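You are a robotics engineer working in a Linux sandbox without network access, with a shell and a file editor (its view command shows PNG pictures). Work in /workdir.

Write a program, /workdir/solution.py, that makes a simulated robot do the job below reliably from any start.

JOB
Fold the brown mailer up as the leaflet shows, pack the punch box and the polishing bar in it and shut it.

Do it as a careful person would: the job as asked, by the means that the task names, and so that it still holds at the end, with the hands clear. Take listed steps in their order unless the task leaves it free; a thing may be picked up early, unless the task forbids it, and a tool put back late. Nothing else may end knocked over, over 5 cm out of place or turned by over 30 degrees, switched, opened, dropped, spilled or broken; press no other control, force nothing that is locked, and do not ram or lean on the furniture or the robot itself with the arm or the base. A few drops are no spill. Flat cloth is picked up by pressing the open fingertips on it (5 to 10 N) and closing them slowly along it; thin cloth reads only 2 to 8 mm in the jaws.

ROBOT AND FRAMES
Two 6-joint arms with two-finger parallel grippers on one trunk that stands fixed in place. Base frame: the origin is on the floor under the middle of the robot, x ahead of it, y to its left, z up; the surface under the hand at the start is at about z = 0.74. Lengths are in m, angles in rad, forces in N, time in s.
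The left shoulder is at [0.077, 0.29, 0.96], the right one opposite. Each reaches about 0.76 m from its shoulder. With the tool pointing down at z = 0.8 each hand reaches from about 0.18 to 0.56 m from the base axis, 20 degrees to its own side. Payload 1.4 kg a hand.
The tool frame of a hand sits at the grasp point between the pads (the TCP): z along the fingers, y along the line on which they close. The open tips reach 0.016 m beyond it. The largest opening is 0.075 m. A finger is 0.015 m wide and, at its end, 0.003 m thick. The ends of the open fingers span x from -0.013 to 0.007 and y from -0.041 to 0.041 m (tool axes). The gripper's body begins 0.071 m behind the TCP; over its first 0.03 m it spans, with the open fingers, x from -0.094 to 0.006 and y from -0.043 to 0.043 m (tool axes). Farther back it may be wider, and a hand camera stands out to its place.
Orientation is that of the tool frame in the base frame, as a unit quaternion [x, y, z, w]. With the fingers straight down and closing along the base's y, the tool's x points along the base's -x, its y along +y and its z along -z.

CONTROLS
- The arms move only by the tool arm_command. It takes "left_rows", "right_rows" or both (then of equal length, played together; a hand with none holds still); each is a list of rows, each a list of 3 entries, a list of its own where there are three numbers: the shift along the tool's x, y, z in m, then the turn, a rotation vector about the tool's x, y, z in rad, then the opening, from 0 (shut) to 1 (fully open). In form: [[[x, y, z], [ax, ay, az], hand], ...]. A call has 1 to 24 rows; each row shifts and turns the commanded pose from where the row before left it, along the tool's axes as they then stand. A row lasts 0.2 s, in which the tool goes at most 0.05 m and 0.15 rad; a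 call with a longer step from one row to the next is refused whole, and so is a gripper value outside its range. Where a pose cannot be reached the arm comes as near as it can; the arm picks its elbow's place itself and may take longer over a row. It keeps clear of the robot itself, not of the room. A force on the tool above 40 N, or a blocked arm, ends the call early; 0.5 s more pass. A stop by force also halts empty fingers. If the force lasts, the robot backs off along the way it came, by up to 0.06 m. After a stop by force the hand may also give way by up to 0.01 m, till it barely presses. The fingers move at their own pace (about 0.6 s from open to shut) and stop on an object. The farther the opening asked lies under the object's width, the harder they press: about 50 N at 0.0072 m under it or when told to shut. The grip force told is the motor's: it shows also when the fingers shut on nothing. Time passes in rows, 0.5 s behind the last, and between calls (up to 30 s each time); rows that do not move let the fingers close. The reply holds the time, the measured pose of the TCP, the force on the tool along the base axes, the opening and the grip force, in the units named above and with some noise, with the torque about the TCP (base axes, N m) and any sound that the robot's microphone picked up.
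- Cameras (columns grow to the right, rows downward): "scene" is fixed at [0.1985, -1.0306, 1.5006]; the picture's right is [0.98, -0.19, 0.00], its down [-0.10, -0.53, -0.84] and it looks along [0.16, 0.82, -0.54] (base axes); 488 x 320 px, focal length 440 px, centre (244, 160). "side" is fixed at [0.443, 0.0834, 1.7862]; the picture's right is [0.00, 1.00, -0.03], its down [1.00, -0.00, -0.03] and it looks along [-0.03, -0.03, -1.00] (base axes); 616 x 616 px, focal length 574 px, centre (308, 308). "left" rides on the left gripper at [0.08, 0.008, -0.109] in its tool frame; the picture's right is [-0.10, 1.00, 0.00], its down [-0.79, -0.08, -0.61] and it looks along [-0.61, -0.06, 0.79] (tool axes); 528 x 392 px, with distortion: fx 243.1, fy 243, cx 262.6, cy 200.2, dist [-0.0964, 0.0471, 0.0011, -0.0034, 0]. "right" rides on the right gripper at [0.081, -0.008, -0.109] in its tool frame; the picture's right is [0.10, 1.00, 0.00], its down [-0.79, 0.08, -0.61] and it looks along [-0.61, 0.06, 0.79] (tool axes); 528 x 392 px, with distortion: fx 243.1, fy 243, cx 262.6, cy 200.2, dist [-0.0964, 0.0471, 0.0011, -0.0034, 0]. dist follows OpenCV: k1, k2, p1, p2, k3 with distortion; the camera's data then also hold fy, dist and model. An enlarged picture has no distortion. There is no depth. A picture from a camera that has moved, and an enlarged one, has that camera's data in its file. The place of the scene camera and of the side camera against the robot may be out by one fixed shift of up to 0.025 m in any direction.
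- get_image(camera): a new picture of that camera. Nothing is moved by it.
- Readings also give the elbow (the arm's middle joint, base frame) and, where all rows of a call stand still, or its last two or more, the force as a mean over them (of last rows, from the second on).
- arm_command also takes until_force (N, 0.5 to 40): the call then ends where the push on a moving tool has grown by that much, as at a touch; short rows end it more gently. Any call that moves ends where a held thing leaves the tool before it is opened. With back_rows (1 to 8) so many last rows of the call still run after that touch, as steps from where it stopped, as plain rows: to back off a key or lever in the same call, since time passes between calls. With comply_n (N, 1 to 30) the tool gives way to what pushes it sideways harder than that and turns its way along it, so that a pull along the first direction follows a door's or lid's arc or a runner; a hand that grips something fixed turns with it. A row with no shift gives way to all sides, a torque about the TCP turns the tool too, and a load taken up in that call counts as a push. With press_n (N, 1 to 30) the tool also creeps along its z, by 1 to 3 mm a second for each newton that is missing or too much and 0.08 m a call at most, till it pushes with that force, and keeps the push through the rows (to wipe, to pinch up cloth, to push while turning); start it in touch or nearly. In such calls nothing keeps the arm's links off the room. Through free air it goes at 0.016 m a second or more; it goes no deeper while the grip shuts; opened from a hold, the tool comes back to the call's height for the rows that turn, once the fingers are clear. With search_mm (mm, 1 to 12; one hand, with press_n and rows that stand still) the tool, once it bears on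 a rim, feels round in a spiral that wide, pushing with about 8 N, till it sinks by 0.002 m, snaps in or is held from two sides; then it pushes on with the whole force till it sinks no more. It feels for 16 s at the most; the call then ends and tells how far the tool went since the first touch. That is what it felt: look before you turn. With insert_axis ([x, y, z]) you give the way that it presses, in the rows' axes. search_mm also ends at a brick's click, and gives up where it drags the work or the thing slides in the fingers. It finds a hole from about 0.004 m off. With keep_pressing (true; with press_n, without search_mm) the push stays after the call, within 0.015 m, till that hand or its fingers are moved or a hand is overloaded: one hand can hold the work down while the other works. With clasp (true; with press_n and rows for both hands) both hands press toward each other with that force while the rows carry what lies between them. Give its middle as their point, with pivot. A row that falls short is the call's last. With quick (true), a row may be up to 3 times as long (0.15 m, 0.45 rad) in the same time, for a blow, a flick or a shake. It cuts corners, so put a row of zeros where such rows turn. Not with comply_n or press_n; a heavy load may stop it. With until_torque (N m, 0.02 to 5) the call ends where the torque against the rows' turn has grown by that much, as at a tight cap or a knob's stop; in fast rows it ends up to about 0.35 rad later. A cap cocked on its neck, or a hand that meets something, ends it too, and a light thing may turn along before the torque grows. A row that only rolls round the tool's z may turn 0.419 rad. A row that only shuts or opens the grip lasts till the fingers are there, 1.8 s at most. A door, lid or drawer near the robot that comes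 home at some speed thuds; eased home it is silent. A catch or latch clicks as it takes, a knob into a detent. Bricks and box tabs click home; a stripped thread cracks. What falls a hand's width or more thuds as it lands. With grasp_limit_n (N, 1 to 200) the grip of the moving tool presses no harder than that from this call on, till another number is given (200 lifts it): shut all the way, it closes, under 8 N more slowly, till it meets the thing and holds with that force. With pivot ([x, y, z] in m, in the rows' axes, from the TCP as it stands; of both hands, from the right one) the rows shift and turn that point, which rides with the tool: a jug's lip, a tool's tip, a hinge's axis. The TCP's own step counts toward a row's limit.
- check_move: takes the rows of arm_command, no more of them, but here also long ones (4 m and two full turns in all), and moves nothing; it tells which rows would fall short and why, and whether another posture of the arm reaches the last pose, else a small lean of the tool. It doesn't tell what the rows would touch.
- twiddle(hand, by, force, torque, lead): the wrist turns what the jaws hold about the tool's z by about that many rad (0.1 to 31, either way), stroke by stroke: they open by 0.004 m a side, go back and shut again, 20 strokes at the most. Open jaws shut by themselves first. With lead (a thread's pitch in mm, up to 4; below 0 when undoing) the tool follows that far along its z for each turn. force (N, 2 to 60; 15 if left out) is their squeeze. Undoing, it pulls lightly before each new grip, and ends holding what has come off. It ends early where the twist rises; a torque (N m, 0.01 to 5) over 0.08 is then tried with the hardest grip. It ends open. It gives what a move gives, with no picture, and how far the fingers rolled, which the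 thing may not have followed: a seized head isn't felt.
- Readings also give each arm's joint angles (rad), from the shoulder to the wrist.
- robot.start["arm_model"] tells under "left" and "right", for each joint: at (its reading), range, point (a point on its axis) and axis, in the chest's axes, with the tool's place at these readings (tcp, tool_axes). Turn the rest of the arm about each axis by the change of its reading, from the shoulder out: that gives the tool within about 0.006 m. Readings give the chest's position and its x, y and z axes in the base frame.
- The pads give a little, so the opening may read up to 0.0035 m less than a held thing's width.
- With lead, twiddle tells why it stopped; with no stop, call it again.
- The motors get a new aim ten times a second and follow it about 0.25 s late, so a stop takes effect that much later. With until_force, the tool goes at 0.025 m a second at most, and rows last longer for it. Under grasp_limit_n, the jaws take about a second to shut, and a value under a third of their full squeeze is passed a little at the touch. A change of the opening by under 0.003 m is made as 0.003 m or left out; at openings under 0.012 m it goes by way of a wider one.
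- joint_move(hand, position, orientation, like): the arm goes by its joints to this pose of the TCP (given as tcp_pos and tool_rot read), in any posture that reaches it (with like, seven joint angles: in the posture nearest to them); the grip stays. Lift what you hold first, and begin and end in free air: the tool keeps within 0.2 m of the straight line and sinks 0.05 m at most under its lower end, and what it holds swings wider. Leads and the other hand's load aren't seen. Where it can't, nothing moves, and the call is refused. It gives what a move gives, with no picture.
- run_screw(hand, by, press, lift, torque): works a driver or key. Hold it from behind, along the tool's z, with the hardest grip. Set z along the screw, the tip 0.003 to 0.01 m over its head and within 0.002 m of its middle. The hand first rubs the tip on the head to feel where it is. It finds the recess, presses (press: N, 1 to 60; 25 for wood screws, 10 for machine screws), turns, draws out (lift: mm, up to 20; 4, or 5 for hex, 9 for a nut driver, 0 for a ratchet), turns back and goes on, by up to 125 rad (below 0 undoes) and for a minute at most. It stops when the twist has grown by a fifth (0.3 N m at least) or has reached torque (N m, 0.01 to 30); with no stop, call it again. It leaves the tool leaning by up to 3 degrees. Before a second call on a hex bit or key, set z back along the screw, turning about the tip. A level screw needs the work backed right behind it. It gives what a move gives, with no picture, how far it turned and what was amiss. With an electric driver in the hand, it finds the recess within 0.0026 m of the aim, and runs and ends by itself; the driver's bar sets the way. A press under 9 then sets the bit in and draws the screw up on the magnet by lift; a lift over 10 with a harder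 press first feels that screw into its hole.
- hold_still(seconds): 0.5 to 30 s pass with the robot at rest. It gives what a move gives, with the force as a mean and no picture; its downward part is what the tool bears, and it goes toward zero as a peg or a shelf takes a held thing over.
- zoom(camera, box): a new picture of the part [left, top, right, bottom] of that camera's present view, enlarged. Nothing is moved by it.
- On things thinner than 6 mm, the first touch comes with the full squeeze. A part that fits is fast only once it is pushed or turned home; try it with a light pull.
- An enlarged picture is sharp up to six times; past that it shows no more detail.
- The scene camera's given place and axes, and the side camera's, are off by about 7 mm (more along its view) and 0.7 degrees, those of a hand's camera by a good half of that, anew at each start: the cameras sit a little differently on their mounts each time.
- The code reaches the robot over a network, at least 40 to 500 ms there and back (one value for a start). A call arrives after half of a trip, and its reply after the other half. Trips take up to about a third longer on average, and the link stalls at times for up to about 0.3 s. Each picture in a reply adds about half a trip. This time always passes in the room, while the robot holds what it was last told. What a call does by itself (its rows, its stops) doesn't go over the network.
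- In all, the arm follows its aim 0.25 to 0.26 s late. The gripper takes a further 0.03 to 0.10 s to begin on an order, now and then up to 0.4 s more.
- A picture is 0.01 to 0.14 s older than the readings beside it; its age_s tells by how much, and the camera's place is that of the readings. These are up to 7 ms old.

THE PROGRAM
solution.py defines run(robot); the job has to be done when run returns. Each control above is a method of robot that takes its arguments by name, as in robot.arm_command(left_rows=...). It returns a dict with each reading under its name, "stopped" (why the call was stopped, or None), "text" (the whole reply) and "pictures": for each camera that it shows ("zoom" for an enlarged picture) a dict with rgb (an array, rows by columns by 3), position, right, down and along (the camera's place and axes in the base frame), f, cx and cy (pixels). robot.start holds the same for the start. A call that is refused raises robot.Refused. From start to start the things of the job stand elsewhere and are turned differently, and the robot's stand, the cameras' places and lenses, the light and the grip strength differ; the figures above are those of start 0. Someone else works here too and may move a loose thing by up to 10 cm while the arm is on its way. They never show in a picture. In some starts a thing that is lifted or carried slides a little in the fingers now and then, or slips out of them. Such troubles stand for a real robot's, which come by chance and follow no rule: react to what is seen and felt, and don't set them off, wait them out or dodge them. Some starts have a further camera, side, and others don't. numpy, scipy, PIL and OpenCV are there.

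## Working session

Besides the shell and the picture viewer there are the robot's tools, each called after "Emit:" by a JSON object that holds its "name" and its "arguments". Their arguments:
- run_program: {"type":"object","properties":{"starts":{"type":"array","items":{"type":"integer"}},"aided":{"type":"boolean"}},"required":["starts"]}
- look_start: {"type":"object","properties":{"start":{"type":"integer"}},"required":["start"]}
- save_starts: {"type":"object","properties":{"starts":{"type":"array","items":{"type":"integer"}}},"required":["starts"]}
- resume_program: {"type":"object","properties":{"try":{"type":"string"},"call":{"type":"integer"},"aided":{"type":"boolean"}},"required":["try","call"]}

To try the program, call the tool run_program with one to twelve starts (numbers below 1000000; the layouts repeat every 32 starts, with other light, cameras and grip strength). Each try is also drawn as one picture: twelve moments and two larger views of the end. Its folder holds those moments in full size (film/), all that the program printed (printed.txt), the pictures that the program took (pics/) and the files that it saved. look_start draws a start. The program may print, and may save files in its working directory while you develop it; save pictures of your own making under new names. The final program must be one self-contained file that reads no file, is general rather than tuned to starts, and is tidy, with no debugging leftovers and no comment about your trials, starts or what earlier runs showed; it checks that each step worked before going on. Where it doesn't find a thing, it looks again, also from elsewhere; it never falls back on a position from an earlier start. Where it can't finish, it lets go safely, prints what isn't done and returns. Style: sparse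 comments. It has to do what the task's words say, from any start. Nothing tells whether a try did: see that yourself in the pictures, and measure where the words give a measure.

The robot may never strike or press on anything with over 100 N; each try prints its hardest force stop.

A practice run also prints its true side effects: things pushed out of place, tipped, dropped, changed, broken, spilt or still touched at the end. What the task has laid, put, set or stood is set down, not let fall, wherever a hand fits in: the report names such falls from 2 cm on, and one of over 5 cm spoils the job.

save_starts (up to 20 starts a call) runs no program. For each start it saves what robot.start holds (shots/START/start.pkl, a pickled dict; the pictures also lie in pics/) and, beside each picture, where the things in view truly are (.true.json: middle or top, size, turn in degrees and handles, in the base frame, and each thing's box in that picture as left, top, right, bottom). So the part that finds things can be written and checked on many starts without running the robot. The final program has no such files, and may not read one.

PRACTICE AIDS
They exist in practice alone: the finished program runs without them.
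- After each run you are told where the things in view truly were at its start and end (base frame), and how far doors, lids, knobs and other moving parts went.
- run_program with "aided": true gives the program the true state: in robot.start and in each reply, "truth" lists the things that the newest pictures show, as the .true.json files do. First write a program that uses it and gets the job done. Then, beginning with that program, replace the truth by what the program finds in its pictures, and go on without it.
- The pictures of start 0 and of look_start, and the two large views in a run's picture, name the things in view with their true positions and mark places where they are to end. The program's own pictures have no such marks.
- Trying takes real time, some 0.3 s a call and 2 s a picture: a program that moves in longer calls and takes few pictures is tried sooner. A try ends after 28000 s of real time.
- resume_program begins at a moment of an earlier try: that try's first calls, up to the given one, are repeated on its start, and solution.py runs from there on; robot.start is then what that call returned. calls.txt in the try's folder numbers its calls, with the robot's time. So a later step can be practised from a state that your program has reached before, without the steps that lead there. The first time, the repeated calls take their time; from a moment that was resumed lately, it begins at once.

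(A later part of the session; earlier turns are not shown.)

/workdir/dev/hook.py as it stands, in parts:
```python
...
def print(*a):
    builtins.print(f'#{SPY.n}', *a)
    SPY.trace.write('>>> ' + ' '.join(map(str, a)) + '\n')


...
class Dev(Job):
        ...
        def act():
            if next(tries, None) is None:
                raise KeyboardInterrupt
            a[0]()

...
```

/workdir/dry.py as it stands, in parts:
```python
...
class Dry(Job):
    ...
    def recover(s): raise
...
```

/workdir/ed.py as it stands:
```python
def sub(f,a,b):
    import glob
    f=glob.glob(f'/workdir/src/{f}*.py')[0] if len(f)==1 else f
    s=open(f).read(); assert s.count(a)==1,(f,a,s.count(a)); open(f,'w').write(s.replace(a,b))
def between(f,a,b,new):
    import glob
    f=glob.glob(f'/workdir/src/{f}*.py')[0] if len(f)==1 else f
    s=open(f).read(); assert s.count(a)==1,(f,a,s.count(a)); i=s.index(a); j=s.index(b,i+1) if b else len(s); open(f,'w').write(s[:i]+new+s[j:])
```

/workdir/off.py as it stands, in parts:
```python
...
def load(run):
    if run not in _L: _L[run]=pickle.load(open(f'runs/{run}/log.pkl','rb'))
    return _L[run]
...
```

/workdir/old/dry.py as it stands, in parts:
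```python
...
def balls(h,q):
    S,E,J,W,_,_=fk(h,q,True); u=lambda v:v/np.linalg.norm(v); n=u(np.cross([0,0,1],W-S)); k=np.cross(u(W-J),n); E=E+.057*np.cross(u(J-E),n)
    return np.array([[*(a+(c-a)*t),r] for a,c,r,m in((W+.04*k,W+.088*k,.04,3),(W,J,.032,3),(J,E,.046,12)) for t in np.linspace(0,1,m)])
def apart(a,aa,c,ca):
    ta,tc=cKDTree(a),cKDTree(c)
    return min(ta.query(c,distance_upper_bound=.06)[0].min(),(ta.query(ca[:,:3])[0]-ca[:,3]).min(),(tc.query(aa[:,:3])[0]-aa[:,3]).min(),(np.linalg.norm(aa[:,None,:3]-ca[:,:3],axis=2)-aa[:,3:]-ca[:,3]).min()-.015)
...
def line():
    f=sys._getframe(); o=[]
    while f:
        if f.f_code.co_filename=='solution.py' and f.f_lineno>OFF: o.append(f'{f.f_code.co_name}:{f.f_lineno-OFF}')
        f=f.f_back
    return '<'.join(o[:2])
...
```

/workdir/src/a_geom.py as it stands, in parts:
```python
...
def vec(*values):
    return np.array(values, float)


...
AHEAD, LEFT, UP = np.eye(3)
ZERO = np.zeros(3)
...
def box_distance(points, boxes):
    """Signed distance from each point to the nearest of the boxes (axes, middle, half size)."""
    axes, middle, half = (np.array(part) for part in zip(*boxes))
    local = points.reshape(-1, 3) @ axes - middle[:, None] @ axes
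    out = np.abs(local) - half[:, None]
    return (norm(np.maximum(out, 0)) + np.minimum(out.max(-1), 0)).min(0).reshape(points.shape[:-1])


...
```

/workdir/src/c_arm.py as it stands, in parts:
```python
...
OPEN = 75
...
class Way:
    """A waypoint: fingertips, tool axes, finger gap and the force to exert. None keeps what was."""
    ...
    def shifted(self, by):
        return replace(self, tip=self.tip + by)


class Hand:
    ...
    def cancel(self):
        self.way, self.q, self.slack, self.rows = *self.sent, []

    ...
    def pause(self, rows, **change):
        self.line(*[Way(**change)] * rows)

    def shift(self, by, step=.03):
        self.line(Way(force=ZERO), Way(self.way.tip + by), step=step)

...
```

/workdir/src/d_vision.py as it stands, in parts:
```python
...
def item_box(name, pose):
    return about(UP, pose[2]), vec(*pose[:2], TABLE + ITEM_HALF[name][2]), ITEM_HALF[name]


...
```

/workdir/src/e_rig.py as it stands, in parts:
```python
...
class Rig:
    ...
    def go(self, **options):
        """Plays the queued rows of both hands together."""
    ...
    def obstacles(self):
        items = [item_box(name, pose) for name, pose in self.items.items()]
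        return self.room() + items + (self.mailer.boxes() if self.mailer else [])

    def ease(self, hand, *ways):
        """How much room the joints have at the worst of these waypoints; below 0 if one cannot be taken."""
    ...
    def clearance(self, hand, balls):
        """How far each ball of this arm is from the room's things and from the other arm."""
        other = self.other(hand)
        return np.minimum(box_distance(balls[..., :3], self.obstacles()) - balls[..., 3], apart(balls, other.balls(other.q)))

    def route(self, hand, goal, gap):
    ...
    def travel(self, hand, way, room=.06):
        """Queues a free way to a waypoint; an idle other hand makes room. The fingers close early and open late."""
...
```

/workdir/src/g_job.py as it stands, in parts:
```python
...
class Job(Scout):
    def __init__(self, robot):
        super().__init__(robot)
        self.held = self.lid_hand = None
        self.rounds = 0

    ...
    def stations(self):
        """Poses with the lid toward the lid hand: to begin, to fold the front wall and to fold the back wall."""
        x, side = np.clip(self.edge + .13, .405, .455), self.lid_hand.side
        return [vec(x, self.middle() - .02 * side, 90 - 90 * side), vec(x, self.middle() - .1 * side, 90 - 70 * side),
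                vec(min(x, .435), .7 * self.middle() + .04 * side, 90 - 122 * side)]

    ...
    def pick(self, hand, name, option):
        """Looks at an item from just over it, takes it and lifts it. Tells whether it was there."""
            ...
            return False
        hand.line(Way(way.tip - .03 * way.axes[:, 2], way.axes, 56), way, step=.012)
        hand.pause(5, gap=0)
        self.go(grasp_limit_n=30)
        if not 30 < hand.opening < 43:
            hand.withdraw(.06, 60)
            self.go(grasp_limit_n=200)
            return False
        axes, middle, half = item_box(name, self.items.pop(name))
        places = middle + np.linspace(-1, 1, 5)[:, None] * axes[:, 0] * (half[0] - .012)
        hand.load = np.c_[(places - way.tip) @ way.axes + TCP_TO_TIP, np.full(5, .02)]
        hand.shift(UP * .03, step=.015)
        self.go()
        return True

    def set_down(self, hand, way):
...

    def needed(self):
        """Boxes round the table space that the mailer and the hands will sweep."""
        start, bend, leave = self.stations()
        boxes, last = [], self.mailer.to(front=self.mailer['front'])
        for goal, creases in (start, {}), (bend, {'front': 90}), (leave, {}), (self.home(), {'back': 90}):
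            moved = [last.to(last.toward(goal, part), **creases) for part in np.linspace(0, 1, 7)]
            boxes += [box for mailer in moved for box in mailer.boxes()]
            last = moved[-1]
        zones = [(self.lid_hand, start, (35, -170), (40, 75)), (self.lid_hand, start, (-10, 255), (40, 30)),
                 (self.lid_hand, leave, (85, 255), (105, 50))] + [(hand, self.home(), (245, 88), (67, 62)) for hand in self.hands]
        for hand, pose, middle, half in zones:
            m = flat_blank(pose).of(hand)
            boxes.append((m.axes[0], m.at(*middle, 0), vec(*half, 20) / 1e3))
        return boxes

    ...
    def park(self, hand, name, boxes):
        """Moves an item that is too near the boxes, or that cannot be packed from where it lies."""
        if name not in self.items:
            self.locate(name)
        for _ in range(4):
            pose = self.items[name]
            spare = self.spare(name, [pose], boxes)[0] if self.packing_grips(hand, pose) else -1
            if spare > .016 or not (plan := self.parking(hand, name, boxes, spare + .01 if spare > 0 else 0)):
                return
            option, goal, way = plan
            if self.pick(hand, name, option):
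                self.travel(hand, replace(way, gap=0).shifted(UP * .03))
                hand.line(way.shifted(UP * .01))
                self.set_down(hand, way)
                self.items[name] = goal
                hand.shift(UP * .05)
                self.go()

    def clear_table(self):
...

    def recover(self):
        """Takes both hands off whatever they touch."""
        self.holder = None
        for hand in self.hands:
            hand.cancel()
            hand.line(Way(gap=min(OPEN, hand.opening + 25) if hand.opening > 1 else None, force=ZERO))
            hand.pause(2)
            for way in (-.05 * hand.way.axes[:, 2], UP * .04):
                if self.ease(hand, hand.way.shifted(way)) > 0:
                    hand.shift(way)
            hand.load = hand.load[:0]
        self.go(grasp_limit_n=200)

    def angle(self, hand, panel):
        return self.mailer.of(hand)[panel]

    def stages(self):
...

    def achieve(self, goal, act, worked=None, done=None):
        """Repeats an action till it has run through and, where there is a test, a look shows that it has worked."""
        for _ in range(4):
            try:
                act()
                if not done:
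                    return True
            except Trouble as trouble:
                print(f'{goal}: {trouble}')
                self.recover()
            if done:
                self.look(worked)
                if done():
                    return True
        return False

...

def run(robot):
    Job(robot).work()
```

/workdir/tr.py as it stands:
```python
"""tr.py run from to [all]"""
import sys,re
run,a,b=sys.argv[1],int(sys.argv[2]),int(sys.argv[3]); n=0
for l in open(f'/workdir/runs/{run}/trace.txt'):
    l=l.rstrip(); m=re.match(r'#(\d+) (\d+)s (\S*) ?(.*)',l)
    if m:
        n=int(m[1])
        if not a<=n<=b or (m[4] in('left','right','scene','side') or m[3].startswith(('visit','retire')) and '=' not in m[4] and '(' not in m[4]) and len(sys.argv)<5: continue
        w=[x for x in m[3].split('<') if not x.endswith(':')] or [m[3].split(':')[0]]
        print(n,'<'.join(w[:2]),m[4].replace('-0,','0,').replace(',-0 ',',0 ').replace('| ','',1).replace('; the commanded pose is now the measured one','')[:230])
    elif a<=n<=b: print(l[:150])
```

```bash
cd /workdir && python3 - <<'EOF'
from ed import *
sub('g',"vec(min(x, .435), .7 *","vec(np.clip(x, .415, .435), .7 *")
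sub('e','''        """How far each ball of this arm is from the room's things and from the other arm."""
        other = self.other(hand)
        return np.minimum(box_distance(balls[..., :3], self.obstacles()) - balls[..., 3], apart(balls, other.balls(other.q)))
''','''        """How far each ball of this arm is from the room's things and from the space kept round the other arm."""
        other = self.other(hand)
        return np.minimum(box_distance(balls[..., :3], self.obstacles()) - balls[..., 3],
                          apart(balls, other.balls(other.q)) - .014)
''')
between('g','    def achieve(self','def run(robot)','''    def attempt(self, goal, act, *arguments):
        try:
            act(*arguments)
            return True
        except Trouble as trouble:
            print(f'{goal}: {trouble}')
            self.recover()
            return False

    def achieve(self, goal, act, worked=None, done=None):
        """Repeats an action till it has run through or, where there is a test, till a look shows that it has worked."""
        for _ in range(4):
            ran = self.attempt(goal, act)
            if done and not any(self.attempt(goal, self.look, worked) for _ in range(3)):
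                break
            if done() if done else ran:
                return True
        return False

    def work(self):
        stages = [('find the blank and the items', self.survey), *self.stages()]
        while stages and self.achieve(*stages[0]):
            del stages[0]
        if stages:
            print('not done:', ', '.join(stage[0] for stage in stages))
            self.recover()
        any(self.attempt('clear the hands', self.retire, *self.hands) for _ in range(2))


''')
between('g','    def recover(self):','    def angle(self','''    def recover(self):
        """Takes the hands off whatever they touch."""
        self.holder = None
        for hand in self.hands:
            hand.cancel()
        with suppress(Trouble):
            for hand in self.hands:
                hand.load = hand.load[:0]
                hand.line(Way(gap=min(OPEN, hand.opening + 25) if hand.opening > 1 else None, force=ZERO))
                hand.pause(2)
                for way in (-.05 * hand.way.axes[:, 2], UP * .04):
                    if self.ease(hand, hand.way.shifted(way)) > 0:
                        hand.shift(way)
            self.go(grasp_limit_n=200)

''')
EOF
(python3 dry.py 2 19 5 11 > a.txt) &  python3 dry.py 3 12 1 27 > b.txt 2>&1; wait; cut -c1-160 a.txt b.txt | grep -v "joint" ; grep "fold_back\|fold_front" a.txt b.txt | grep joint
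```

```text
2 0.25 ok 244 calls 695 s 101 pics cpu 17
    park pun -5->[  0.3    0.25 -60.  ] 33
    park pol 18->[ 0.47 -0.42  0.  ] 40
19 0.3 ok 242 calls 689 s 97 pics cpu 18
    park pun -5->[  0.34   0.24 -90.  ] 17
    park pol -5->[ 0.38 -0.37  0.  ] 37
5 0.2 ok 241 calls 691 s 101 pics cpu 17
    park pun -5->[0.49 0.37 0.  ] 40
    park pol -5->[  0.25  -0.27 -90.  ] 38
11 0.35 ok 235 calls 675 s 96 pics cpu 15
    park pun -5->[0.67 0.34 0.  ] 35
3 0.4 ok 244 calls 695 s 101 pics cpu 17
    park pun -5->[  0.65   0.36 -30.  ] 42
    park pol -5->[ 0.69 -0.29  0.  ] 33
12 0.35 ok 243 calls 699 s 101 pics cpu 18
    park pun -5->[0.52 0.4  0.  ] 36
    park pol -5->[ 0.69 -0.31  0.  ] 37
1 0.25 ok 238 calls 682 s 97 pics cpu 17
    park pun -5->[  0.3    0.33 -90.  ] 46
    park pol -5->[ 0.39 -0.35  0.  ] 35
27 0.3 ok 248 calls 715 s 101 pics cpu 17
    park pun -5->[0.5 0.4 0. ] 36
    park pol -5->[  0.32  -0.27 -90.  ] 39
```

```bash
cd /workdir && python3 - <<'EOF'
from ed import *
sub('g','''        axes, middle, half = item_box(name, self.items.pop(name))
''','''        axes, middle, half = item_box(name, self.items.pop(name))
        self.taken = name, seen, way
''')
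sub('g','''            if self.pick(hand, name, option):
                self.travel(hand, replace(way, gap=0).shifted(UP * .03))
                hand.line(way.shifted(UP * .01))
                self.set_down(hand, way)
                self.items[name] = goal
                hand.shift(UP * .05)
                self.go()
''','''            if self.pick(hand, name, option):
                self.lay(hand, name, goal, way)
''')
sub('g','''    def needed(self):''','''    def lay(self, hand, name, pose, way):
        self.travel(hand, replace(way, gap=0).shifted(UP * .03))
        hand.line(way.shifted(UP * .01))
        self.set_down(hand, way)
        self.items[name] = pose
        hand.shift(UP * .05)
        self.go()

    def needed(self):''')
sub('g','''        """Takes the hands off whatever they touch."""
        self.holder = None
        for hand in self.hands:
            hand.cancel()
''','''        """Lays a held item back and takes the hands off whatever they touch."""
        self.holder = None
        for hand in self.hands:
            hand.cancel()
        for hand in self.hands:
            if len(hand.load) and hand.opening > 12:
                with suppress(Trouble):
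                    self.lay(hand, *self.taken)
''')
sub('g',"self.held = self.lid_hand = None","self.held = self.lid_hand = self.taken = None")
EOF
python3 dry.py 7 2>&1 | grep -v joint; python3 mk.py tries=3 noside=13; cp -r src bak/src_073
```

```text
7 0.25 ok 229 calls 652 s 96 pics cpu 15
    park pol -5->[  0.3   -0.31 -90.  ] 41
    lay:571<park:623<clear_table:627<lay_out:166<crease_lid:242<attempt:834: r ITEM polishing bar 2
```

Emit:
{"name": "run_program", "arguments": {"starts": [7,25,13,10], "aided": true}}

```text
start 7: the program ran to its end; ended at 934 s after 455 calls; force stops 0; side effects: none; picture: runs/073_start7/film.png
truly, at the start (base frame, m): brown mailer middle [0.412, 0.085, 0.741], turned -171.0 degrees; punch box middle [0.44, 0.376, 0.748], turned 0.0 degrees; brown mailer inside top [0.412, 0.081, 0.743], turned -171.0 degrees; polishing bar middle [0.492, -0.244, 0.748], turned -50.0 degrees; brown mailer right lid wing middle [0.347, -0.078, 0.741], turned to 0.0 degrees (shut 90.0, open 0.0); brown mailer right back ear middle [0.328, -0.003, 0.741], turned to 0.0 degrees (shut 90.0, open 0.0); brown mailer lid middle [0.434, -0.065, 0.741], turned to -0.0 degrees (shut 90.0, open 0.0); brown mailer right front ear middle [0.306, 0.146, 0.741], turned to -0.0 degrees (shut 90.0, open 0.0); brown mailer tuck flap middle [0.445, -0.136, 0.741], turned to -0.0 degrees (shut 90.0, open 0.0); brown mailer back wall middle [0.423, 0.009, 0.741], turned to -0.0 degrees (shut 90.0, open 0.0); brown mailer right outer wall middle [0.305, 0.069, 0.741], turned to -0.0 degrees (shut 90.0, open 0.0); brown mailer right wall top middle [0.272, 0.064, 0.741], turned to -0.0 degrees (shut 90.0, open 0.0); brown mailer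 right inner wall middle [0.241, 0.06, 0.741], turned to -0.0 degrees (shut 90.0, open 0.0); brown mailer front wall middle [0.4, 0.161, 0.741], turned to 0.0 degrees (shut 90.0, open 0.0); brown mailer left lid wing middle [0.522, -0.052, 0.741], turned to 0.0 degrees (shut 90.0, open 0.0); brown mailer left back ear middle [0.517, 0.025, 0.741], turned to 0.0 degrees (shut 90.0, open 0.0)
truly, at the end (base frame, m): brown mailer middle [0.414, 0.011, 0.741], turned -86.0 degrees; punch box middle [0.42, 0.01, 0.751], turned -83.0 degrees; brown mailer inside top [0.418, 0.011, 0.743], turned -86.0 degrees; polishing bar middle [0.417, 0.008, 0.768], turned -89.0 degrees; brown mailer left wall top middle [0.408, 0.086, 0.8], turned to 94.0 degrees (shut 90.0, open 0.0); brown mailer right wall top middle [0.419, -0.064, 0.801], turned to 82.6 degrees (shut 90.0, open 0.0); brown mailer left front ear middle [0.381, 0.083, 0.77], turned to 89.4 degrees (shut 90.0, open 0.0); brown mailer left outer wall middle [0.408, 0.089, 0.771], turned to 89.5 degrees (shut 90.0, open 0.0); brown mailer right front ear middle [0.392, -0.066, 0.77], turned to 89.4 degrees (shut 90.0, open 0.0); brown mailer left inner wall middle [0.408, 0.082, 0.771], turned to 85.3 degrees (shut 90.0, open 0.0); brown mailer left lid wing middle [0.41, 0.077, 0.777], turned to 90.7 degrees (shut 90.0, open 0.0); brown mailer right outer wall middle [0.42, -0.068, 0.771], turned to 89.6 degrees (shut 90.0, open 0.0); brown mailer right inner wall middle [0.419, -0.061, 0.773], turned to 96.6 degrees (shut 90.0, open 0.0); brown mailer left back ear middle [0.434, 0.087, 0.769], turned to 89.4 degrees (shut 90.0, open 0.0); brown mailer right lid wing middle [0.42, -0.055, 0.777], turned to 92.9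 degrees (shut 90.0, open 0.0); brown mailer right back ear middle [0.446, -0.062, 0.769], turned to 89.4 degrees (shut 90.0, open 0.0)
truly, parts that move: brown mailer right lid wing turns from 90 (shut) to 0 (open) degrees: 0 at the start, -3.7 to 162.8 on the way, 92.9 at the end; brown mailer right back ear turns from 90 (shut) to 0 (open) degrees: 0 at the start, 0 to 157.3 on the way, 89.4 at the end; brown mailer lid turns from 90 (shut) to 0 (open) degrees: -0 at the start, -7.9 to 91.5 on the way, 91.5 at the end; brown mailer right front ear turns from 90 (shut) to 0 (open) degrees: -0 at the start, -2 to 162.9 on the way, 89.4 at the end; brown mailer tuck flap turns from 90 (shut) to 0 (open) degrees: -0 at the start, -11.5 to 129.7 on the way, 88.1 at the end; brown mailer back wall turns from 90 (shut) to 0 (open) degrees: -0 at the start, -0.2 to 132.7 on the way, 91.3 at the end; brown mailer right outer wall turns from 90 (shut) to 0 (open) degrees: -0 at the start, -0.1 to 90.3 on the way, 89.6 at the end; brown mailer right wall top turns from 90 (shut) to 0 (open) degrees: -0 at the start, -0.1 to 83.4 on the way, 82.6 at the end
#48 survey 419,76,-172.8 edge 0.254 widths 0.456 0.408 ['scene', 'side']  true 412,85,-171.5 pun err [-0.4 -3.5  0.3] pol err [ -1.    2.2 180.2]
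#48 77s stage 0 find the blank and the items: ok
#113 215s stage 1 raise the lid: ok
#129 261s stage 2 fold the front wall: ok
#146 310s stage 3 fold the back wall: ok
#165 357s stage 4 fold the left ears: ok
#185 409s stage 5 fold the right ears: ok
#241 look 427,1,-86.3 back=92 lid=-7 tR=87 share 0.85 ERR 0,-0,-0.1 tR=11 iR=-12 (1.0s)
#247 502s stage 6 lock the right side wall: ok
#290 look 433,0,-94.7 tL=86 iL=86 share 0.88 ERR 0,0,-0.3 tL=-9 (1.9s)
#290 581s stage 7 lock the left side wall: ok
#303 pack the punch box: stopped in row 4 (left hand): the held thing left the tool; the commanded pose is now the measured one
#350 692s stage 8 pack the punch box: ok
#381 754s stage 9 pack the polishing bar: ok
#403 794s stage 10 fold the right wing: ok
#416 820s stage 11 fold the tuck flap: ok
#436 863s stage 12 fold the left wing: ok
#453 look 419,2,-87.1 tuck=84 wR=122 wL=88 share 0.91 ERR -0,-0,0.0 tuck=-4 wR=29 (4.6s)
#453 923s stage 13 shut the lid: ok

start 25: the program ran to its end; ended at 898 s after 419 calls; force stops 1, the hardest at 40 N; side effects: none; picture: runs/073_start25/film.png
truly, at the start (base frame, m): brown mailer middle [0.451, -0.069, 0.741], turned -134.0 degrees; punch box middle [0.401, 0.117, 0.748], turned -49.0 degrees; brown mailer inside top [0.454, -0.072, 0.743], turned -134.0 degrees; polishing bar middle [0.411, -0.365, 0.748], turned -78.0 degrees; brown mailer right inner wall middle [0.331, -0.194, 0.741], turned to -0.0 degrees (shut 90.0, open 0.0); brown mailer right wall top middle [0.353, -0.171, 0.741], turned to -0.0 degrees (shut 90.0, open 0.0); brown mailer right outer wall middle [0.376, -0.147, 0.741], turned to -0.0 degrees (shut 90.0, open 0.0); brown mailer right front ear middle [0.331, -0.086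, 0.741], turned to -0.0 degrees (shut 90.0, open 0.0); brown mailer right back ear middle [0.439, -0.19, 0.741], turned to 0.0 degrees (shut 90.0, open 0.0); brown mailer front wall middle [0.396, -0.016, 0.741], turned to 0.0 degrees (shut 90.0, open 0.0); battery cover middle [0.53, 0.535, 0.77], turned -90.0 degrees; brown mailer right lid wing middle [0.499, -0.238, 0.741], turned to 0.0 degrees (shut 90.0, open 0.0); brown mailer back wall middle [0.507, -0.123, 0.741], turned to -0.0 degrees (shut 90.0, open 0.0); brown mailer lid middle [0.561, -0.175, 0.741], turned to -0.0 degrees (shut 90.0, open 0.0); brown mailer left front ear middle [0.463, 0.052, 0.741], turned to -0.0 degrees (shut 90.0, open 0.0); battery cell middle [0.625, 0.435, 0.765], turned 90.0 degrees
truly, at the end (base frame, m): brown mailer middle [0.429, 0.009, 0.741], turned -87.0 degrees; punch box middle [0.434, 0.012, 0.751], turned -84.0 degrees; brown mailer inside top [0.433, 0.009, 0.743], turned -87.0 degrees; polishing bar middle [0.432, 0.013, 0.768], turned 90.0 degrees; brown mailer left wall top middle [0.425, 0.084, 0.8], turned to 93.1 degrees (shut 90.0, open 0.0); brown mailer left front ear middle [0.398, 0.082, 0.77], turned to 89.4 degrees (shut 90.0, open 0.0); brown mailer right wall top middle [0.432, -0.066, 0.801], turned to 80.4 degrees (shut 90.0, open 0.0); brown mailer left outer wall middle [0.425, 0.087, 0.771], turned to 89.5 degrees (shut 90.0, open 0.0); brown mailer left inner wall middle [0.425, 0.08, 0.771], turned to 86.2 degrees (shut 90.0, open 0.0); brown mailer left lid wing middle [0.427, 0.075, 0.777], turned to 91.4 degrees (shut 90.0, open 0.0); brown mailer right front ear middle [0.405, -0.068, 0.77], turned to 89.4 degrees (shut 90.0, open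 0.0); brown mailer right outer wall middle [0.432, -0.07, 0.771], turned to 89.6 degrees (shut 90.0, open 0.0); brown mailer left back ear middle [0.451, 0.085, 0.769], turned to 89.4 degrees (shut 90.0, open 0.0); brown mailer right inner wall middle [0.432, -0.063, 0.773], turned to 98.8 degrees (shut 90.0, open 0.0); brown mailer right lid wing middle [0.433, -0.057, 0.777], turned to 93.9 degrees (shut 90.0, open 0.0); brown mailer right back ear middle [0.458, -0.065, 0.769], turned to 89.4 degrees (shut 90.0, open 0.0)
truly, parts that move: brown mailer right inner wall turns from 90 (shut) to 0 (open) degrees: -0 at the start, -0.1 to 110.4 on the way, 98.8 at the end; brown mailer right wall top turns from 90 (shut) to 0 (open) degrees: -0 at the start, -0.1 to 85.1 on the way, 80.4 at the end; brown mailer right outer wall turns from 90 (shut) to 0 (open) degrees: -0 at the start, -0.1 to 90.4 on the way, 89.6 at the end; brown mailer right front ear turns from 90 (shut) to 0 (open) degrees: -0 at the start, -0.8 to 162.4 on the way, 89.4 at the end; brown mailer right back ear turns from 90 (shut) to 0 (open) degrees: 0 at the start, 0 to 154.2 on the way, 89.4 at the end; brown mailer front wall turns from 90 (shut) to 0 (open) degrees: 0 at the start, 0 to 135 on the way, 89.1 at the end; brown mailer right lid wing turns from 90 (shut) to 0 (open) degrees: 0 at the start, 0 to 164.9 on the way, 93.9 at the end; brown mailer back wall turns from 90 (shut) to 0 (open) degrees: -0 at the start, -0.4 to 134.2 on the way, 91.3 at the end
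#48 survey 446,-74,-134.2 edge 0.296 widths 0.312 0.550 ['scene', 'side']  true 451,-69,-134.0 pun err [  0.4  -0.3 359.7] pol err [ -0.9   1.9 179.8]
#48 75s stage 0 find the blank and the items: ok
#105 200s stage 1 raise the lid: ok
#122 250s stage 2 fold the front wall: ok
#138 298s stage 3 fold the back wall: ok
#157 347s stage 4 fold the left ears: ok
#177 398s stage 5 fold the right ears: ok
#214 look 435,-49,-85.4 iR=95 share 0.82 ERR 0,0,-0.1 tR=14 iR=-8 (1.1s)
#219 476s stage 6 lock the right side wall: ok
#261 look 434,-51,-93.9 tL=85 iL=79 share 0.81 ERR 0,1,0.2 tL=-10 iL=-5 (3.3s)
#261 563s stage 7 lock the left side wall: ok
#281 603s stage 8 pack the punch box: ok
#302 pack the polishing bar: stopped in row 7 (right hand): the force on the tool passed its limit at 40 N (the readings are from after the stop); the commanded pose is now the measured one
#331 look 423,41,-109.2 share 0.75 ERR 2,6,0.5 (0.0s)
#343 look 421,41,-109.6 share 0.73 ERR 1,5,-0.2 (0.1s)
#343 716s stage 9 pack the polishing bar: ok
#365 756s stage 10 fold the right wing: ok
#380 787s stage 11 fold the tuck flap: ok
#400 830s stage 12 fold the left wing: ok
#417 look 424,4,-87.5 back=94 lid=88 wR=88 wL=68 share 0.82 ERR -0,-0,-0.2 wR=-6 wL=-24 (4.9s)
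#417 888s stage 13 shut the lid: ok

start 13: the program ran to its end; ended at 832 s after 360 calls; force stops 0; side effects: none; picture: runs/073_start13/film.png
truly, at the start (base frame, m): brown mailer middle [0.444, 0.075, 0.741], turned 52.0 degrees; punch box middle [0.511, 0.339, 0.748], turned -148.0 degrees; brown mailer inside top [0.441, 0.077, 0.743], turned 52.0 degrees; polishing bar middle [0.367, -0.192, 0.748], turned 99.0 degrees; brown mailer left inner wall middle [0.336, -0.061, 0.741], turned to -0.0 degrees (shut 90.0, open 0.0); brown mailer left wall top middle [0.356, -0.036, 0.741], turned to -0.0 degrees (shut 90.0, open 0.0); brown mailer left outer wall middle [0.377, -0.01, 0.741], turned to -0.0 degrees (shut 90.0, open 0.0); brown mailer left back ear middle [0.325, 0.047, 0.741], turned to 0.0 degrees (shut 90.0, open 0.0); brown mailer left front ear middle [0.444, -0.047, 0.741], turned to -0.0 degrees (shut 90.0, open 0.0); brown mailer left lid wing middle [0.27, 0.1, 0.741], turned to 0.0 degrees (shut 90.0, open 0.0); brown mailer back wall middle [0.383, 0.123, 0.741], turned to -0.0 degrees (shut 90.0, open 0.0); brown mailer front wall middle [0.504, 0.027, 0.741], turned to 0.0 degrees (shut 90.0, open 0.0); brown mailer lid middle [0.324, 0.17, 0.741], turned to -0.0 degrees (shut 90.0, open 0.0); battery cover middle [0.53, 0.735, 0.77], turned -90.0 degrees; brown mailer tuck flap middle [0.268, 0.214, 0.741], turned to -0.0 degrees (shut 90.0, open 0.0); brown mailer right back ear middle [0.444, 0.197, 0.741], turned to 0.0 degrees (shut 90.0, open 0.0)
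truly, at the end (base frame, m): brown mailer middle [0.425, -0.004, 0.741], turned -83.0 degrees; punch box middle [0.431, -0.003, 0.751], turned 101.0 degrees; brown mailer inside top [0.429, -0.003, 0.743], turned -83.0 degrees; polishing bar middle [0.429, -0.006, 0.768], turned 95.0 degrees; brown mailer left wall top middle [0.416, 0.071, 0.8], turned to 93.3 degrees (shut 90.0, open 0.0); brown mailer right wall top middle [0.434, -0.079, 0.801], turned to 80.2 degrees (shut 90.0, open 0.0); brown mailer left front ear middle [0.389, 0.067, 0.77], turned to 89.4 degrees (shut 90.0, open 0.0); brown mailer left outer wall middle [0.415, 0.074, 0.771], turned to 89.5 degrees (shut 90.0, open 0.0); brown mailer right front ear middle [0.407, -0.082, 0.77], turned to 89.4 degrees (shut 90.0, open 0.0); brown mailer left inner wall middle [0.416, 0.067, 0.771], turned to 85.9 degrees (shut 90.0, open 0.0); brown mailer left lid wing middle [0.418, 0.062, 0.777], turned to 90.7 degrees (shut 90.0, open 0.0); brown mailer right outer wall middle [0.434, -0.082, 0.771], turned to 89.6 degrees (shut 90.0, open 0.0); brown mailer left back ear middle [0.442, 0.074, 0.769], turned to 89.4 degrees (shut 90.0, open 0.0); brown mailer right inner wall middle [0.433, -0.075, 0.773], turned to 99.0 degrees (shut 90.0, open 0.0); brown mailer right lid wing middle [0.434, -0.069, 0.777], turned to 93.7 degrees (shut 90.0, open 0.0); brown mailer right back ear middle [0.46, -0.075, 0.769], turned to 89.4 degrees (shut 90.0, open 0.0)
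truly, parts that move: brown mailer left inner wall turns from 90 (shut) to 0 (open) degrees: -0 at the start, -0.1 to 111 on the way, 85.9 at the end; brown mailer left wall top turns from 90 (shut) to 0 (open) degrees: -0 at the start, -0.1 to 99.2 on the way, 93.3 at the end; brown mailer left outer wall turns from 90 (shut) to 0 (open) degrees: -0 at the start, -0.3 to 90.4 on the way, 89.5 at the end; brown mailer left back ear turns from 90 (shut) to 0 (open) degrees: 0 at the start, -0.4 to 153.3 on the way, 89.4 at the end; brown mailer left front ear turns from 90 (shut) to 0 (open) degrees: -0 at the start, -0.6 to 163.6 on the way, 89.4 at the end; brown mailer left lid wing turns from 90 (shut) to 0 (open) degrees: 0 at the start, -0.7 to 158.6 on the way, 90.7 at the end; brown mailer back wall turns from 90 (shut) to 0 (open) degrees: -0 at the start, -0.2 to 134.5 on the way, 91.3 at the end; brown mailer front wall turns from 90 (shut) to 0 (open) degrees: 0 at the start, 0 to 134.8 on the way, 89.1 at the end
#48 survey 439,81,52.4 edge 0.298 widths 0.528 0.342 ['scene']  true 444,75,51.6 pun err [ 0.6 -1.6  0.2] pol err [  -0.6    0.2 -180.1]
#48 86s stage 0 find the blank and the items: ok
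#101 213s stage 1 raise the lid: ok
#117 262s stage 2 fold the front wall: ok
#132 308s stage 3 fold the back wall: ok
#151 358s stage 4 fold the left ears: ok
#169 405s stage 5 fold the right ears: ok
#203 look 433,38,-85.6 iR=94 share 0.85 ERR 1,-1,0.5 tR=16 iR=-10 (0.7s)
#207 look 433,38,-85.6 tR=87 iR=90 share 0.86 ERR 1,-0,-0.1 tR=6 iR=-8 (1.4s)
#207 485s stage 6 lock the right side wall: ok
#244 look 438,38,-93.9 share 0.77 ERR 2,-1,0.1 tL=-4 iL=8 (0.9s)
#244 557s stage 7 lock the left side wall: ok
#262 598s stage 8 pack the punch box: ok
#289 650s stage 9 pack the polishing bar: ok
#310 687s stage 10 fold the right wing: ok
#323 714s stage 11 fold the tuck flap: ok
#342 758s stage 12 fold the left wing: ok
#358 820s stage 13 shut the lid: ok

start 10: the program ran to its end; ended at 933 s after 397 calls; force stops 0; side effects: none; picture: runs/073_start10/film.png
truly, at the start (base frame, m): brown mailer middle [0.408, -0.044, 0.742], turned -49.0 degrees; punch box middle [0.349, 0.269, 0.748], turned -157.0 degrees; brown mailer inside top [0.411, -0.041, 0.743], turned -49.0 degrees; polishing bar middle [0.319, -0.34, 0.748], turned 123.0 degrees; brown mailer right front ear middle [0.413, -0.165, 0.742], turned to -0.0 degrees (shut 90.0, open 0.0); brown mailer front wall middle [0.35, -0.094, 0.742], turned to 0.0 degrees (shut 90.0, open 0.0); brown mailer right wall top middle [0.5, -0.15, 0.742], turned to -0.0 degrees (shut 90.0, open 0.0); brown mailer right outer wall middle [0.479, -0.125, 0.742], turned to -0.0 degrees (shut 90.0, open 0.0); brown mailer left inner wall middle [0.295, 0.087, 0.742], turned to -0.0 degrees (shut 90.0, open 0.0); brown mailer right inner wall middle [0.521, -0.174, 0.742], turned to -0.0 degrees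 (shut 90.0, open 0.0); brown mailer left wall top middle [0.316, 0.063, 0.742], turned to -0.0 degrees (shut 90.0, open 0.0); brown mailer left outer wall middle [0.337, 0.038, 0.742], turned to -0.0 degrees (shut 90.0, open 0.0); brown mailer left front ear middle [0.288, -0.021, 0.742], turned to -0.0 degrees (shut 90.0, open 0.0); brown mailer left back ear middle [0.403, 0.078, 0.742], turned to 0.0 degrees (shut 90.0, open 0.0); brown mailer right back ear middle [0.527, -0.067, 0.742], turned to -0.0 degrees (shut 90.0, open 0.0); brown mailer back wall middle [0.466, 0.007, 0.742], turned to -0.0 degrees (shut 90.0, open 0.0)
truly, at the end (base frame, m): brown mailer middle [0.432, -0.004, 0.741], turned -87.0 degrees; punch box middle [0.437, -0.002, 0.751], turned 99.0 degrees; brown mailer inside top [0.436, -0.004, 0.743], turned -87.0 degrees; polishing bar middle [0.438, -0.004, 0.768], turned -89.0 degrees; brown mailer left wall top middle [0.428, 0.071, 0.8], turned to 93.6 degrees (shut 90.0, open 0.0); brown mailer right wall top middle [0.436, -0.079, 0.801], turned to 83.1 degrees (shut 90.0, open 0.0); brown mailer left front ear middle [0.401, 0.07, 0.77], turned to 89.4 degrees (shut 90.0, open 0.0); brown mailer right front ear middle [0.408, -0.08, 0.77], turned to 89.4 degrees (shut 90.0, open 0.0); brown mailer left outer wall middle [0.428, 0.075, 0.771], turned to 89.5 degrees (shut 90.0, open 0.0); brown mailer left inner wall middle [0.428, 0.068, 0.771], turned to 85.6 degrees (shut 90.0, open 0.0); brown mailer left lid wing middle [0.43, 0.062, 0.777], turned to 92.5 degrees (shut 90.0, open 0.0); brown mailer right outer wall middle [0.436, -0.082, 0.771], turned to 89.6 degrees (shut 90.0, open 0.0); brown mailer right inner wall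 middle [0.435, -0.075, 0.773], turned to 96.2 degrees (shut 90.0, open 0.0); brown mailer right lid wing middle [0.437, -0.069, 0.777], turned to 95.2 degrees (shut 90.0, open 0.0); brown mailer left back ear middle [0.454, 0.073, 0.769], turned to 89.4 degrees (shut 90.0, open 0.0); brown mailer right back ear middle [0.462, -0.077, 0.769], turned to 89.4 degrees (shut 90.0, open 0.0)
truly, parts that move: brown mailer right front ear turns from 90 (shut) to 0 (open) degrees: -0 at the start, -1.4 to 163 on the way, 89.4 at the end; brown mailer front wall turns from 90 (shut) to 0 (open) degrees: 0 at the start, 0 to 134.8 on the way, 89.1 at the end; brown mailer right wall top turns from 90 (shut) to 0 (open) degrees: -0 at the start, -0 to 85.3 on the way, 83.1 at the end; brown mailer right outer wall turns from 90 (shut) to 0 (open) degrees: -0 at the start, -0.1 to 90.4 on the way, 89.6 at the end; brown mailer left inner wall turns from 90 (shut) to 0 (open) degrees: -0 at the start, -0 to 110.4 on the way, 85.6 at the end; brown mailer right inner wall turns from 90 (shut) to 0 (open) degrees: -0 at the start, -0 to 110.5 on the way, 96.2 at the end; brown mailer left wall top turns from 90 (shut) to 0 (open) degrees: -0 at the start, -0 to 99.3 on the way, 93.6 at the end; brown mailer left outer wall turns from 90 (shut) to 0 (open) degrees: -0 at the start, -0.1 to 90.4 on the way, 89.5 at the end
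#50 survey 405,-39,-48.5 edge 0.196 widths 0.424 0.442 ['scene', 'side']  true 408,-44,-49.1 pun err [0.5 1.7 0. ] pol err [ 1.2 -1.7 -1.5]
#50 91s stage 0 find the blank and the items: ok
#101 216s stage 1 raise the lid: ok
#118 268s stage 2 fold the front wall: ok
#135 324s stage 3 fold the back wall: ok
#154 376s stage 4 fold the left ears: ok
#173 430s stage 5 fold the right ears: ok
#206 look 435,-0,-85.9 lid=-2 share 0.91 ERR 0,-1,0.2 tR=14 iR=-9 (0.9s)
#211 look 435,0,-85.7 tR=87 iR=87 share 0.84 ERR -0,-0,0.3 iR=-9 (3.5s)
#211 511s stage 6 lock the right side wall: ok
#269 612s stage 7 lock the left side wall: ok
#289 656s stage 8 pack the punch box: ok
#320 722s stage 9 pack the polishing bar: ok
#342 look 433,0,-82.9 back=84 lid=11 wR=94 share 0.83 ERR 1,-0,0.4 back=-7 lid=11 (0.9s)
#342 770s stage 10 fold the right wing: ok
#358 805s stage 11 fold the tuck flap: ok
#378 854s stage 12 fold the left wing: ok
#395 921s stage 13 shut the lid: ok
```

```bash
cd /workdir; python3 tr.py 073_start7 291 352 | cut -c1-260; echo; python3 tr.py 073_start25 282 345 | cut -c1-260
```

```text
291 carry:115<hold_lid:112 432,0,-94.6 |l -289,-146,239 e1,0,1 F2,1,-1 o74 |r 56,42,95 e1,-1,-8 F0,4,10 o2
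292 carry:119<hold_lid:112 420,-37,-71.0 lid=7 tilt2(u-1,v2) |r 58,40,102 e0,0,1 F3,6,-1 o2
293 upright:132<pack:632 419,-40,-70.6 lid=-1 |r 57,44,96 e0,-3,-7 F-2,-4,12 o2
294 upright:141<pack:632 418,-40,-70.6 |r 57,44,96 e0,2,-6 F0,4,12 o2
295 pack:633<attempt:834 418,-40,-71.0 |l -136,-25,191 e1,1,0 F0,0,1 o74 |r 57,44,96 e0,2,-6 F0,4,11 o2
look 418,-39,-71.0 back=93 share 0.87 ERR 0,1,0.1 (0.0s)
299 pick:531<pack:637 418,-40,-71.1 |l -387,130,62 e0,-2,-1 F1,0,1 o74 |r 57,44,96 e0,2,-6 F0,4,12 o2
301 pick:543<pack:637 418,-40,-71.1 |l -375,170,8 e0,2,2 F0,-1,0 o36 |r 57,44,96 e0,1,-6 F2,4,12 o2
302 pick:553<pack:637 418,-40,-71.1 pun(431,375,770,0,2) |l -377,161,30 e-1,-7,-6 F1,3,-5 o36 |r 57,44,96 e0,1,-6 F0,3,11 o2
303 set_down:558<pack:651 422,-34,-70.7 tilt2(u-1,v2) pun(429,339,748,-6,0) |l -278,112,65 e-284,113,57 F-1,0,0 o0 |r 58,44,104 e-3,8,1 F0,-1,-1 o2 stopped=stopped in row 4 (left hand): the held thing left the tool
>>> pack the punch box: stopped in row 4 (left hand): the held thing left the tool; the commanded pose is now the measured one
304 recover:809<attempt:838 420,-39,-70.4 lid=1 |l -300,98,148 e-3,2,1 F-1,-2,-2 o0 |r 103,43,124 e6,-4,-5 F-1,-5,-1 o27
305 attempt:834< 420,-39,-70.4 |l -84,-43,219 e-1,1,2 F-2,-1,-1 o75
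306 attempt:834< 420,-39,-70.4
307 attempt:834< 420,-39,-70.3 |r 75,-35,276 e-2,-2,-4 F0,4,2 o74
308 attempt:834< 420,-39,-70.3
look 420,-38,-70.8 share 0.79 ERR 0,1,-0.4 (0.1s)
313 fetch:225<hold_lid:107 420,-39,-70.4 |l -357,9,238 e-1,-1,0 F2,-3,-3 o75
314 fetch:225<hold_lid:107 420,-39,-70.4 |r 207,-190,237 e-2,1,-2 F2,3,3 o74
315 pinch:74<fetch:230 420,-39,-70.6 tilt1(u0,v1) |l -25,-48,32 e1,-1,0 F-2,0,0 o2
316 fetch:232<hold_lid:107 437,-2,-90.2 tilt1(u0,v1) |l -27,-46,32 e0,-1,0 F-1,-3,2 o2
317 fetch:235<hold_lid:107 438,-2,-90.0 |l -60,-47,81 e-1,-1,-2 F-1,-2,-4 o22
318 fetch:236<hold_lid:107 438,-2,-90.0 |l -107,-21,186 e-2,1,0 F0,1,0 o74
319 fetch:236<hold_lid:107 438,-2,-90.0 |r 70,-115,254 e-1,0,0 F1,-2,-1 o74
look 437,-1,-90.0 share 0.84 ERR -1,0,0.0 (0.1s)
324 pinch:74<hold_lid:110 436,-2,-90.3 |r 56,45,102 e0,-1,-1 F0,1,0 o2
325 pinch:74<hold_lid:110 435,-2,-90.3 |r 56,46,102 e0,-1,-1 F0,2,0 o2
326 carry:115<hold_lid:112 435,-2,-90.2 |l -302,-126,239 e-1,1,0 F3,-4,-5 o74
327 carry:119<hold_lid:112 419,-39,-70.6 |r 58,46,102 e0,0,0 F-4,-9,0 o2
328 upright:132<pack:632 418,-39,-71.1 lid=-2 |r 57,46,98 e-1,-2,-5 F-3,-8,13 o2
329 upright:141<pack:632 418,-39,-70.8 lid=-0 |r 58,44,98 e0,2,-4 F1,4,13 o2
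330 pack:633<attempt:834 418,-39,-70.6 |l -146,3,244 e1,-1,-1 F-2,-1,-1 o74 |r 58,44,98 e0,2,-4 F0,5,12 o2
look 417,-39,-70.9 back=93 share 0.85 ERR -0,1,-0.2 (0.1s)
334 park:615<pack:635 418,-39,-70.6 |l -454,-35,191 e2,2,2 F-2,5,2 o74 |r 58,44,98 e0,2,-4 F0,4,13 o2
336 park:615<pack:635 417,-40,-70.6 |l -466,34,175 e-1,0,-1 F-1,-1,0 o74 |r 58,45,98 e0,2,-4 F-1,5,12 o2
339 pick:531<pack:637 417,-40,-70.6 |l -357,114,63 e0,0,-1 F-1,-1,0 o74 |r 58,44,98 e0,1,-4 F0,5,14 o2
341 pick:543<pack:637 417,-40,-70.6 |l -341,151,6 e0,2,0 F0,0,1 o36 |r 58,44,98 e0,1,-4 F-1,5,12 o2
342 pick:553<pack:637 417,-40,-70.6 pun(420,337,771,-6,2) |l -343,142,30 e-2,-7,-7 F1,2,-6 o36 |r 58,44,98 e0,1,-4 F0,4,13 o2
343 set_down:558<pack:651 417,-40,-70.5 pun(402,-27,815,-66,19) |l -5,-6,74 e-7,-13,65 F0,0,0 o36 |r 58,44,98 e0,1,-4 F-1,4,13 o2
344 set_down:558<pack:651 417,-40,-70.5 pun(417,-30,755,-66,12) |l 3,7,13 e0,0,5 F-1,-1,6 o36 |r 58,44,98 e0,0,-4 F0,4,12 o2
345 set_down:563<pack:651 417,-40,-70.5 pun(418,-30,751,-66,0) |l 5,7,14 e2,1,5 F-1,0,1 o44 |r 58,44,98 e0,1,-4 F0,5,12 o2
346 pack:653<attempt:834 417,-40,-70.5 |l 2,-60,116 e0,-2,-3 F5,1,-2 o44 |r 58,44,98 e0,1,-4 F0,4,12 o2
347 attempt:834< 417,-40,-70.5 |l -74,-26,214 e1,2,2 F-6,-3,-3 o75 |r 58,44,98 e0,1,-4 F0,3,13 o2
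look 417,-39,-70.6 share 0.79 ERR 0,1,-0.1 (0.0s)
>>> 692s stage 8 pack the punch box: ok
351 carry:115<hold_lid:104 417,-40,-70.5 |l -355,14,237 e1,1,-1 F2,1,1 o75 |r 57,44,98 e0,1,-4 F1,3,13 o2
352 carry:119<hold_lid:104 442,-2,-90.2 lid=9 pun(443,7,751,-86,0) |r 55,39,101 e1,0,-1 F3,-4,1 o2

282 carry:115<hold_lid:104 421,-41,-71.0 |l -360,5,237 e-1,-1,-1 F2,5,4 o75 |r 57,44,97 e3,2,-5 F2,3,13 o2
283 carry:119<hold_lid:104 442,-48,-89.3 lid=10 pun(453,-40,751,-87,0) |r 59,39,101 e0,1,-1 F-1,4,1 o2
284 let_go:158<hold_lid:105 442,-48,-89.3 |r 129,29,141 e3,-1,-3 F-2,0,-4 o34
285 hold_lid:106<pack:631 442,-48,-89.3 |l -106,-86,191 e2,-2,-2 F0,0,1 o75
286 hold_lid:106<pack:631 442,-48,-89.3 |r 174,-33,213 e1,0,-1 F1,0,-1 o75
look 442,-47,-89.4 share 0.79 ERR 0,1,-0.1 (0.1s)
291 pinch:74<hold_lid:110 443,-48,-89.4 |l -56,38,102 e1,0,1 F-1,-3,2 o2
292 carry:115<hold_lid:112 443,-48,-89.3 |r 253,-135,236 e3,0,-2 F-1,1,0 o75
293 carry:119<hold_lid:112 420,35,-109.0 pun(431,41,752,-107,0) |l -59,38,102 e2,1,1 F5,-10,1 o2
294 upright:132<pack:632 419,36,-109.9 lid=0 |l -58,43,100 e3,-2,-3 F4,-7,12 o2
295 upright:141<pack:632 419,36,-109.9 |l -58,43,100 e3,3,-2 F-4,12,12 o2
296 pack:633<attempt:834 419,36,-109.9 |l -58,42,100 e3,2,-3 F0,4,12 o2 |r 155,-32,204 e2,-2,-3 F1,0,1 o75
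look 419,37,-109.7 share 0.79 ERR -0,1,0.2 (0.1s)
300 pick:531<pack:637 419,36,-109.9 |l -58,42,100 e3,2,-3 F0,3,13 o2 |r 463,97,62 e2,0,-1 F-1,0,1 o75
302 pick:543<pack:637 422,35,-110.2 lid=2 pun(434,41,751,-107,0) |l -57,44,104 e4,7,2 F0,-3,0 o2 |r 486,126,8 e1,-2,2 F-1,1,0 o56 stopped=stopped in row 7 (right hand): the force on the tool passed its limit at 40 N (the readings are from after the sto
>>> pack the polishing bar: stopped in row 7 (right hand): the force on the tool passed its limit at 40 N (the readings are from after the stop); the 
303 recover:809<attempt:838 422,35,-110.3 lid=6 |l -56,41,139 e0,-3,-5 F-1,0,-2 o27 |r 470,104,89 e0,2,1 F1,-1,-3 o75
304 attempt:834< 422,35,-110.3 |l -77,-89,275 e2,-1,-2 F-1,-8,-4 o75
305 attempt:834< 422,35,-110.3
306 attempt:834< 422,35,-110.3 |r 113,-56,243 e-2,-1,2 F2,0,-4 o75
307 attempt:834< 422,35,-110.3
look 422,35,-110.0 lid=7 share 0.86 ERR 0,-0,0.2 (0.1s)
312 fetch:225<hold_lid:107 422,35,-110.3 |l -210,-197,238 e0,0,0 F-2,2,3 o75
313 fetch:225<hold_lid:107 422,35,-110.3 |r 355,12,239 e1,0,1 F-1,4,2 o75
314 pinch:74<fetch:230 424,35,-109.9 front=90 |r 25,-50,33 e0,-1,0 F2,0,1 o2
315 fetch:232<hold_lid:107 438,-47,-89.3 pun(449,-40,751,-86,0) |r 26,-48,33 e-1,-2,0 F1,-10,3 o2
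316 fetch:235<hold_lid:107 438,-47,-89.3 |r 59,-46,84 e0,0,1 F-2,1,-4 o22
317 fetch:236<hold_lid:107 438,-47,-89.3 |l -143,6,243 e1,0,0 F0,-2,-2 o75
318 fetch:236<hold_lid:107 438,-47,-89.4 |r 95,-101,241 e-1,-1,1 F-1,6,2 o74
look 438,-47,-89.5 share 0.81 ERR 0,1,-0.2 (0.1s)
323 pinch:74<hold_lid:110 439,-47,-89.4 |l -56,41,103 e1,0,1 F-1,-2,1 o2
324 carry:115<hold_lid:112 439,-48,-89.3 |r 249,-134,238 e-1,-2,0 F-4,-4,-5 o74
325 carry:119<hold_lid:112 421,36,-109.4 lid=8 pun(432,41,752,-106,0) |l -58,40,104 e2,1,2 F5,-7,1 o2
326 upright:132<pack:632 420,36,-110.1 lid=-1 |l -57,43,100 e3,-1,-2 F4,-8,12 o2
327 upright:141<pack:632 420,36,-110.1 |l -58,42,101 e3,3,-2 F-2,10,12 o2
328 pack:633<attempt:834 420,36,-109.6 |l -59,42,101 e2,3,-2 F0,5,13 o2 |r 122,-52,227 e1,-2,-1 F0,-1,0 o74
>>> look 423,41,-109.2 share 0.75 ERR 2,6,0.5 (0.0s)
332 pick:531<pack:637 420,36,-109.4 |l -59,43,101 e2,3,-2 F1,5,13 o2 |r 466,86,61 e1,-3,-2 F-1,1,1 o74
334 pick:543<pack:637 420,36,-109.5 |l -58,43,101 e2,3,-2 F-1,4,14 o2 |r 488,125,8 e1,1,2 F0,0,2 o36
335 pick:553<pack:637 420,36,-109.5 pol(374,-452,774,-60,1) |l -58,43,101 e2,3,-2 F1,4,14 o2 |r 486,119,34 e0,-5,-3 F0,1,-4 o36
336 set_down:558<pack:651 420,36,-109.4 pol(367,59,856,68,21) |l -58,43,101 e2,2,-2 F1,4,13 o2 |r -5,-62,114 e5,-67,88 F7,-2,-2 o36
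337 set_down:558<pack:651 420,36,-109.4 pol(431,42,772,68,12) |l -59,43,101 e2,2,-2 F0,3,13 o2 |r -10,4,29 e0,-2,3 F1,-2,6 o36
338 set_down:563<pack:651 420,36,-109.4 pol(430,43,768,68,0) |l -59,43,101 e2,2,-2 F0,4,13 o2 |r -12,5,31 e-3,0,5 F2,-1,3 o44
339 pack:653<attempt:834 420,36,-109.4 |l -58,43,101 e2,2,-2 F0,3,13 o2 |r -9,-61,117 e0,-2,-2 F-3,2,0 o44
340 attempt:834< 420,36,-109.4 |l -58,43,101 e2,2,-2 F1,3,12 o2 |r 85,-45,203 e0,1,2 F-1,-1,0 o75
>>> look 421,41,-109.6 share 0.73 ERR 1,5,-0.2 (0.1s)
>>> 716s stage 9 pack the polishing bar: ok
344 carry:115<hold_lid:112 420,36,-109.4 |l -58,43,101 e2,2,-2 F-1,4,12 o2 |r 352,7,238 e-2,-1,-1 F-2,-2,-2 o75
345 carry:119<hold_lid:112 433,1,-83.3 lid=10 pun(443,9,751,-80,0) pol(441,9,768,94,0) |l -56,38,103 e0,0,2 F-1,5,2 o2
```

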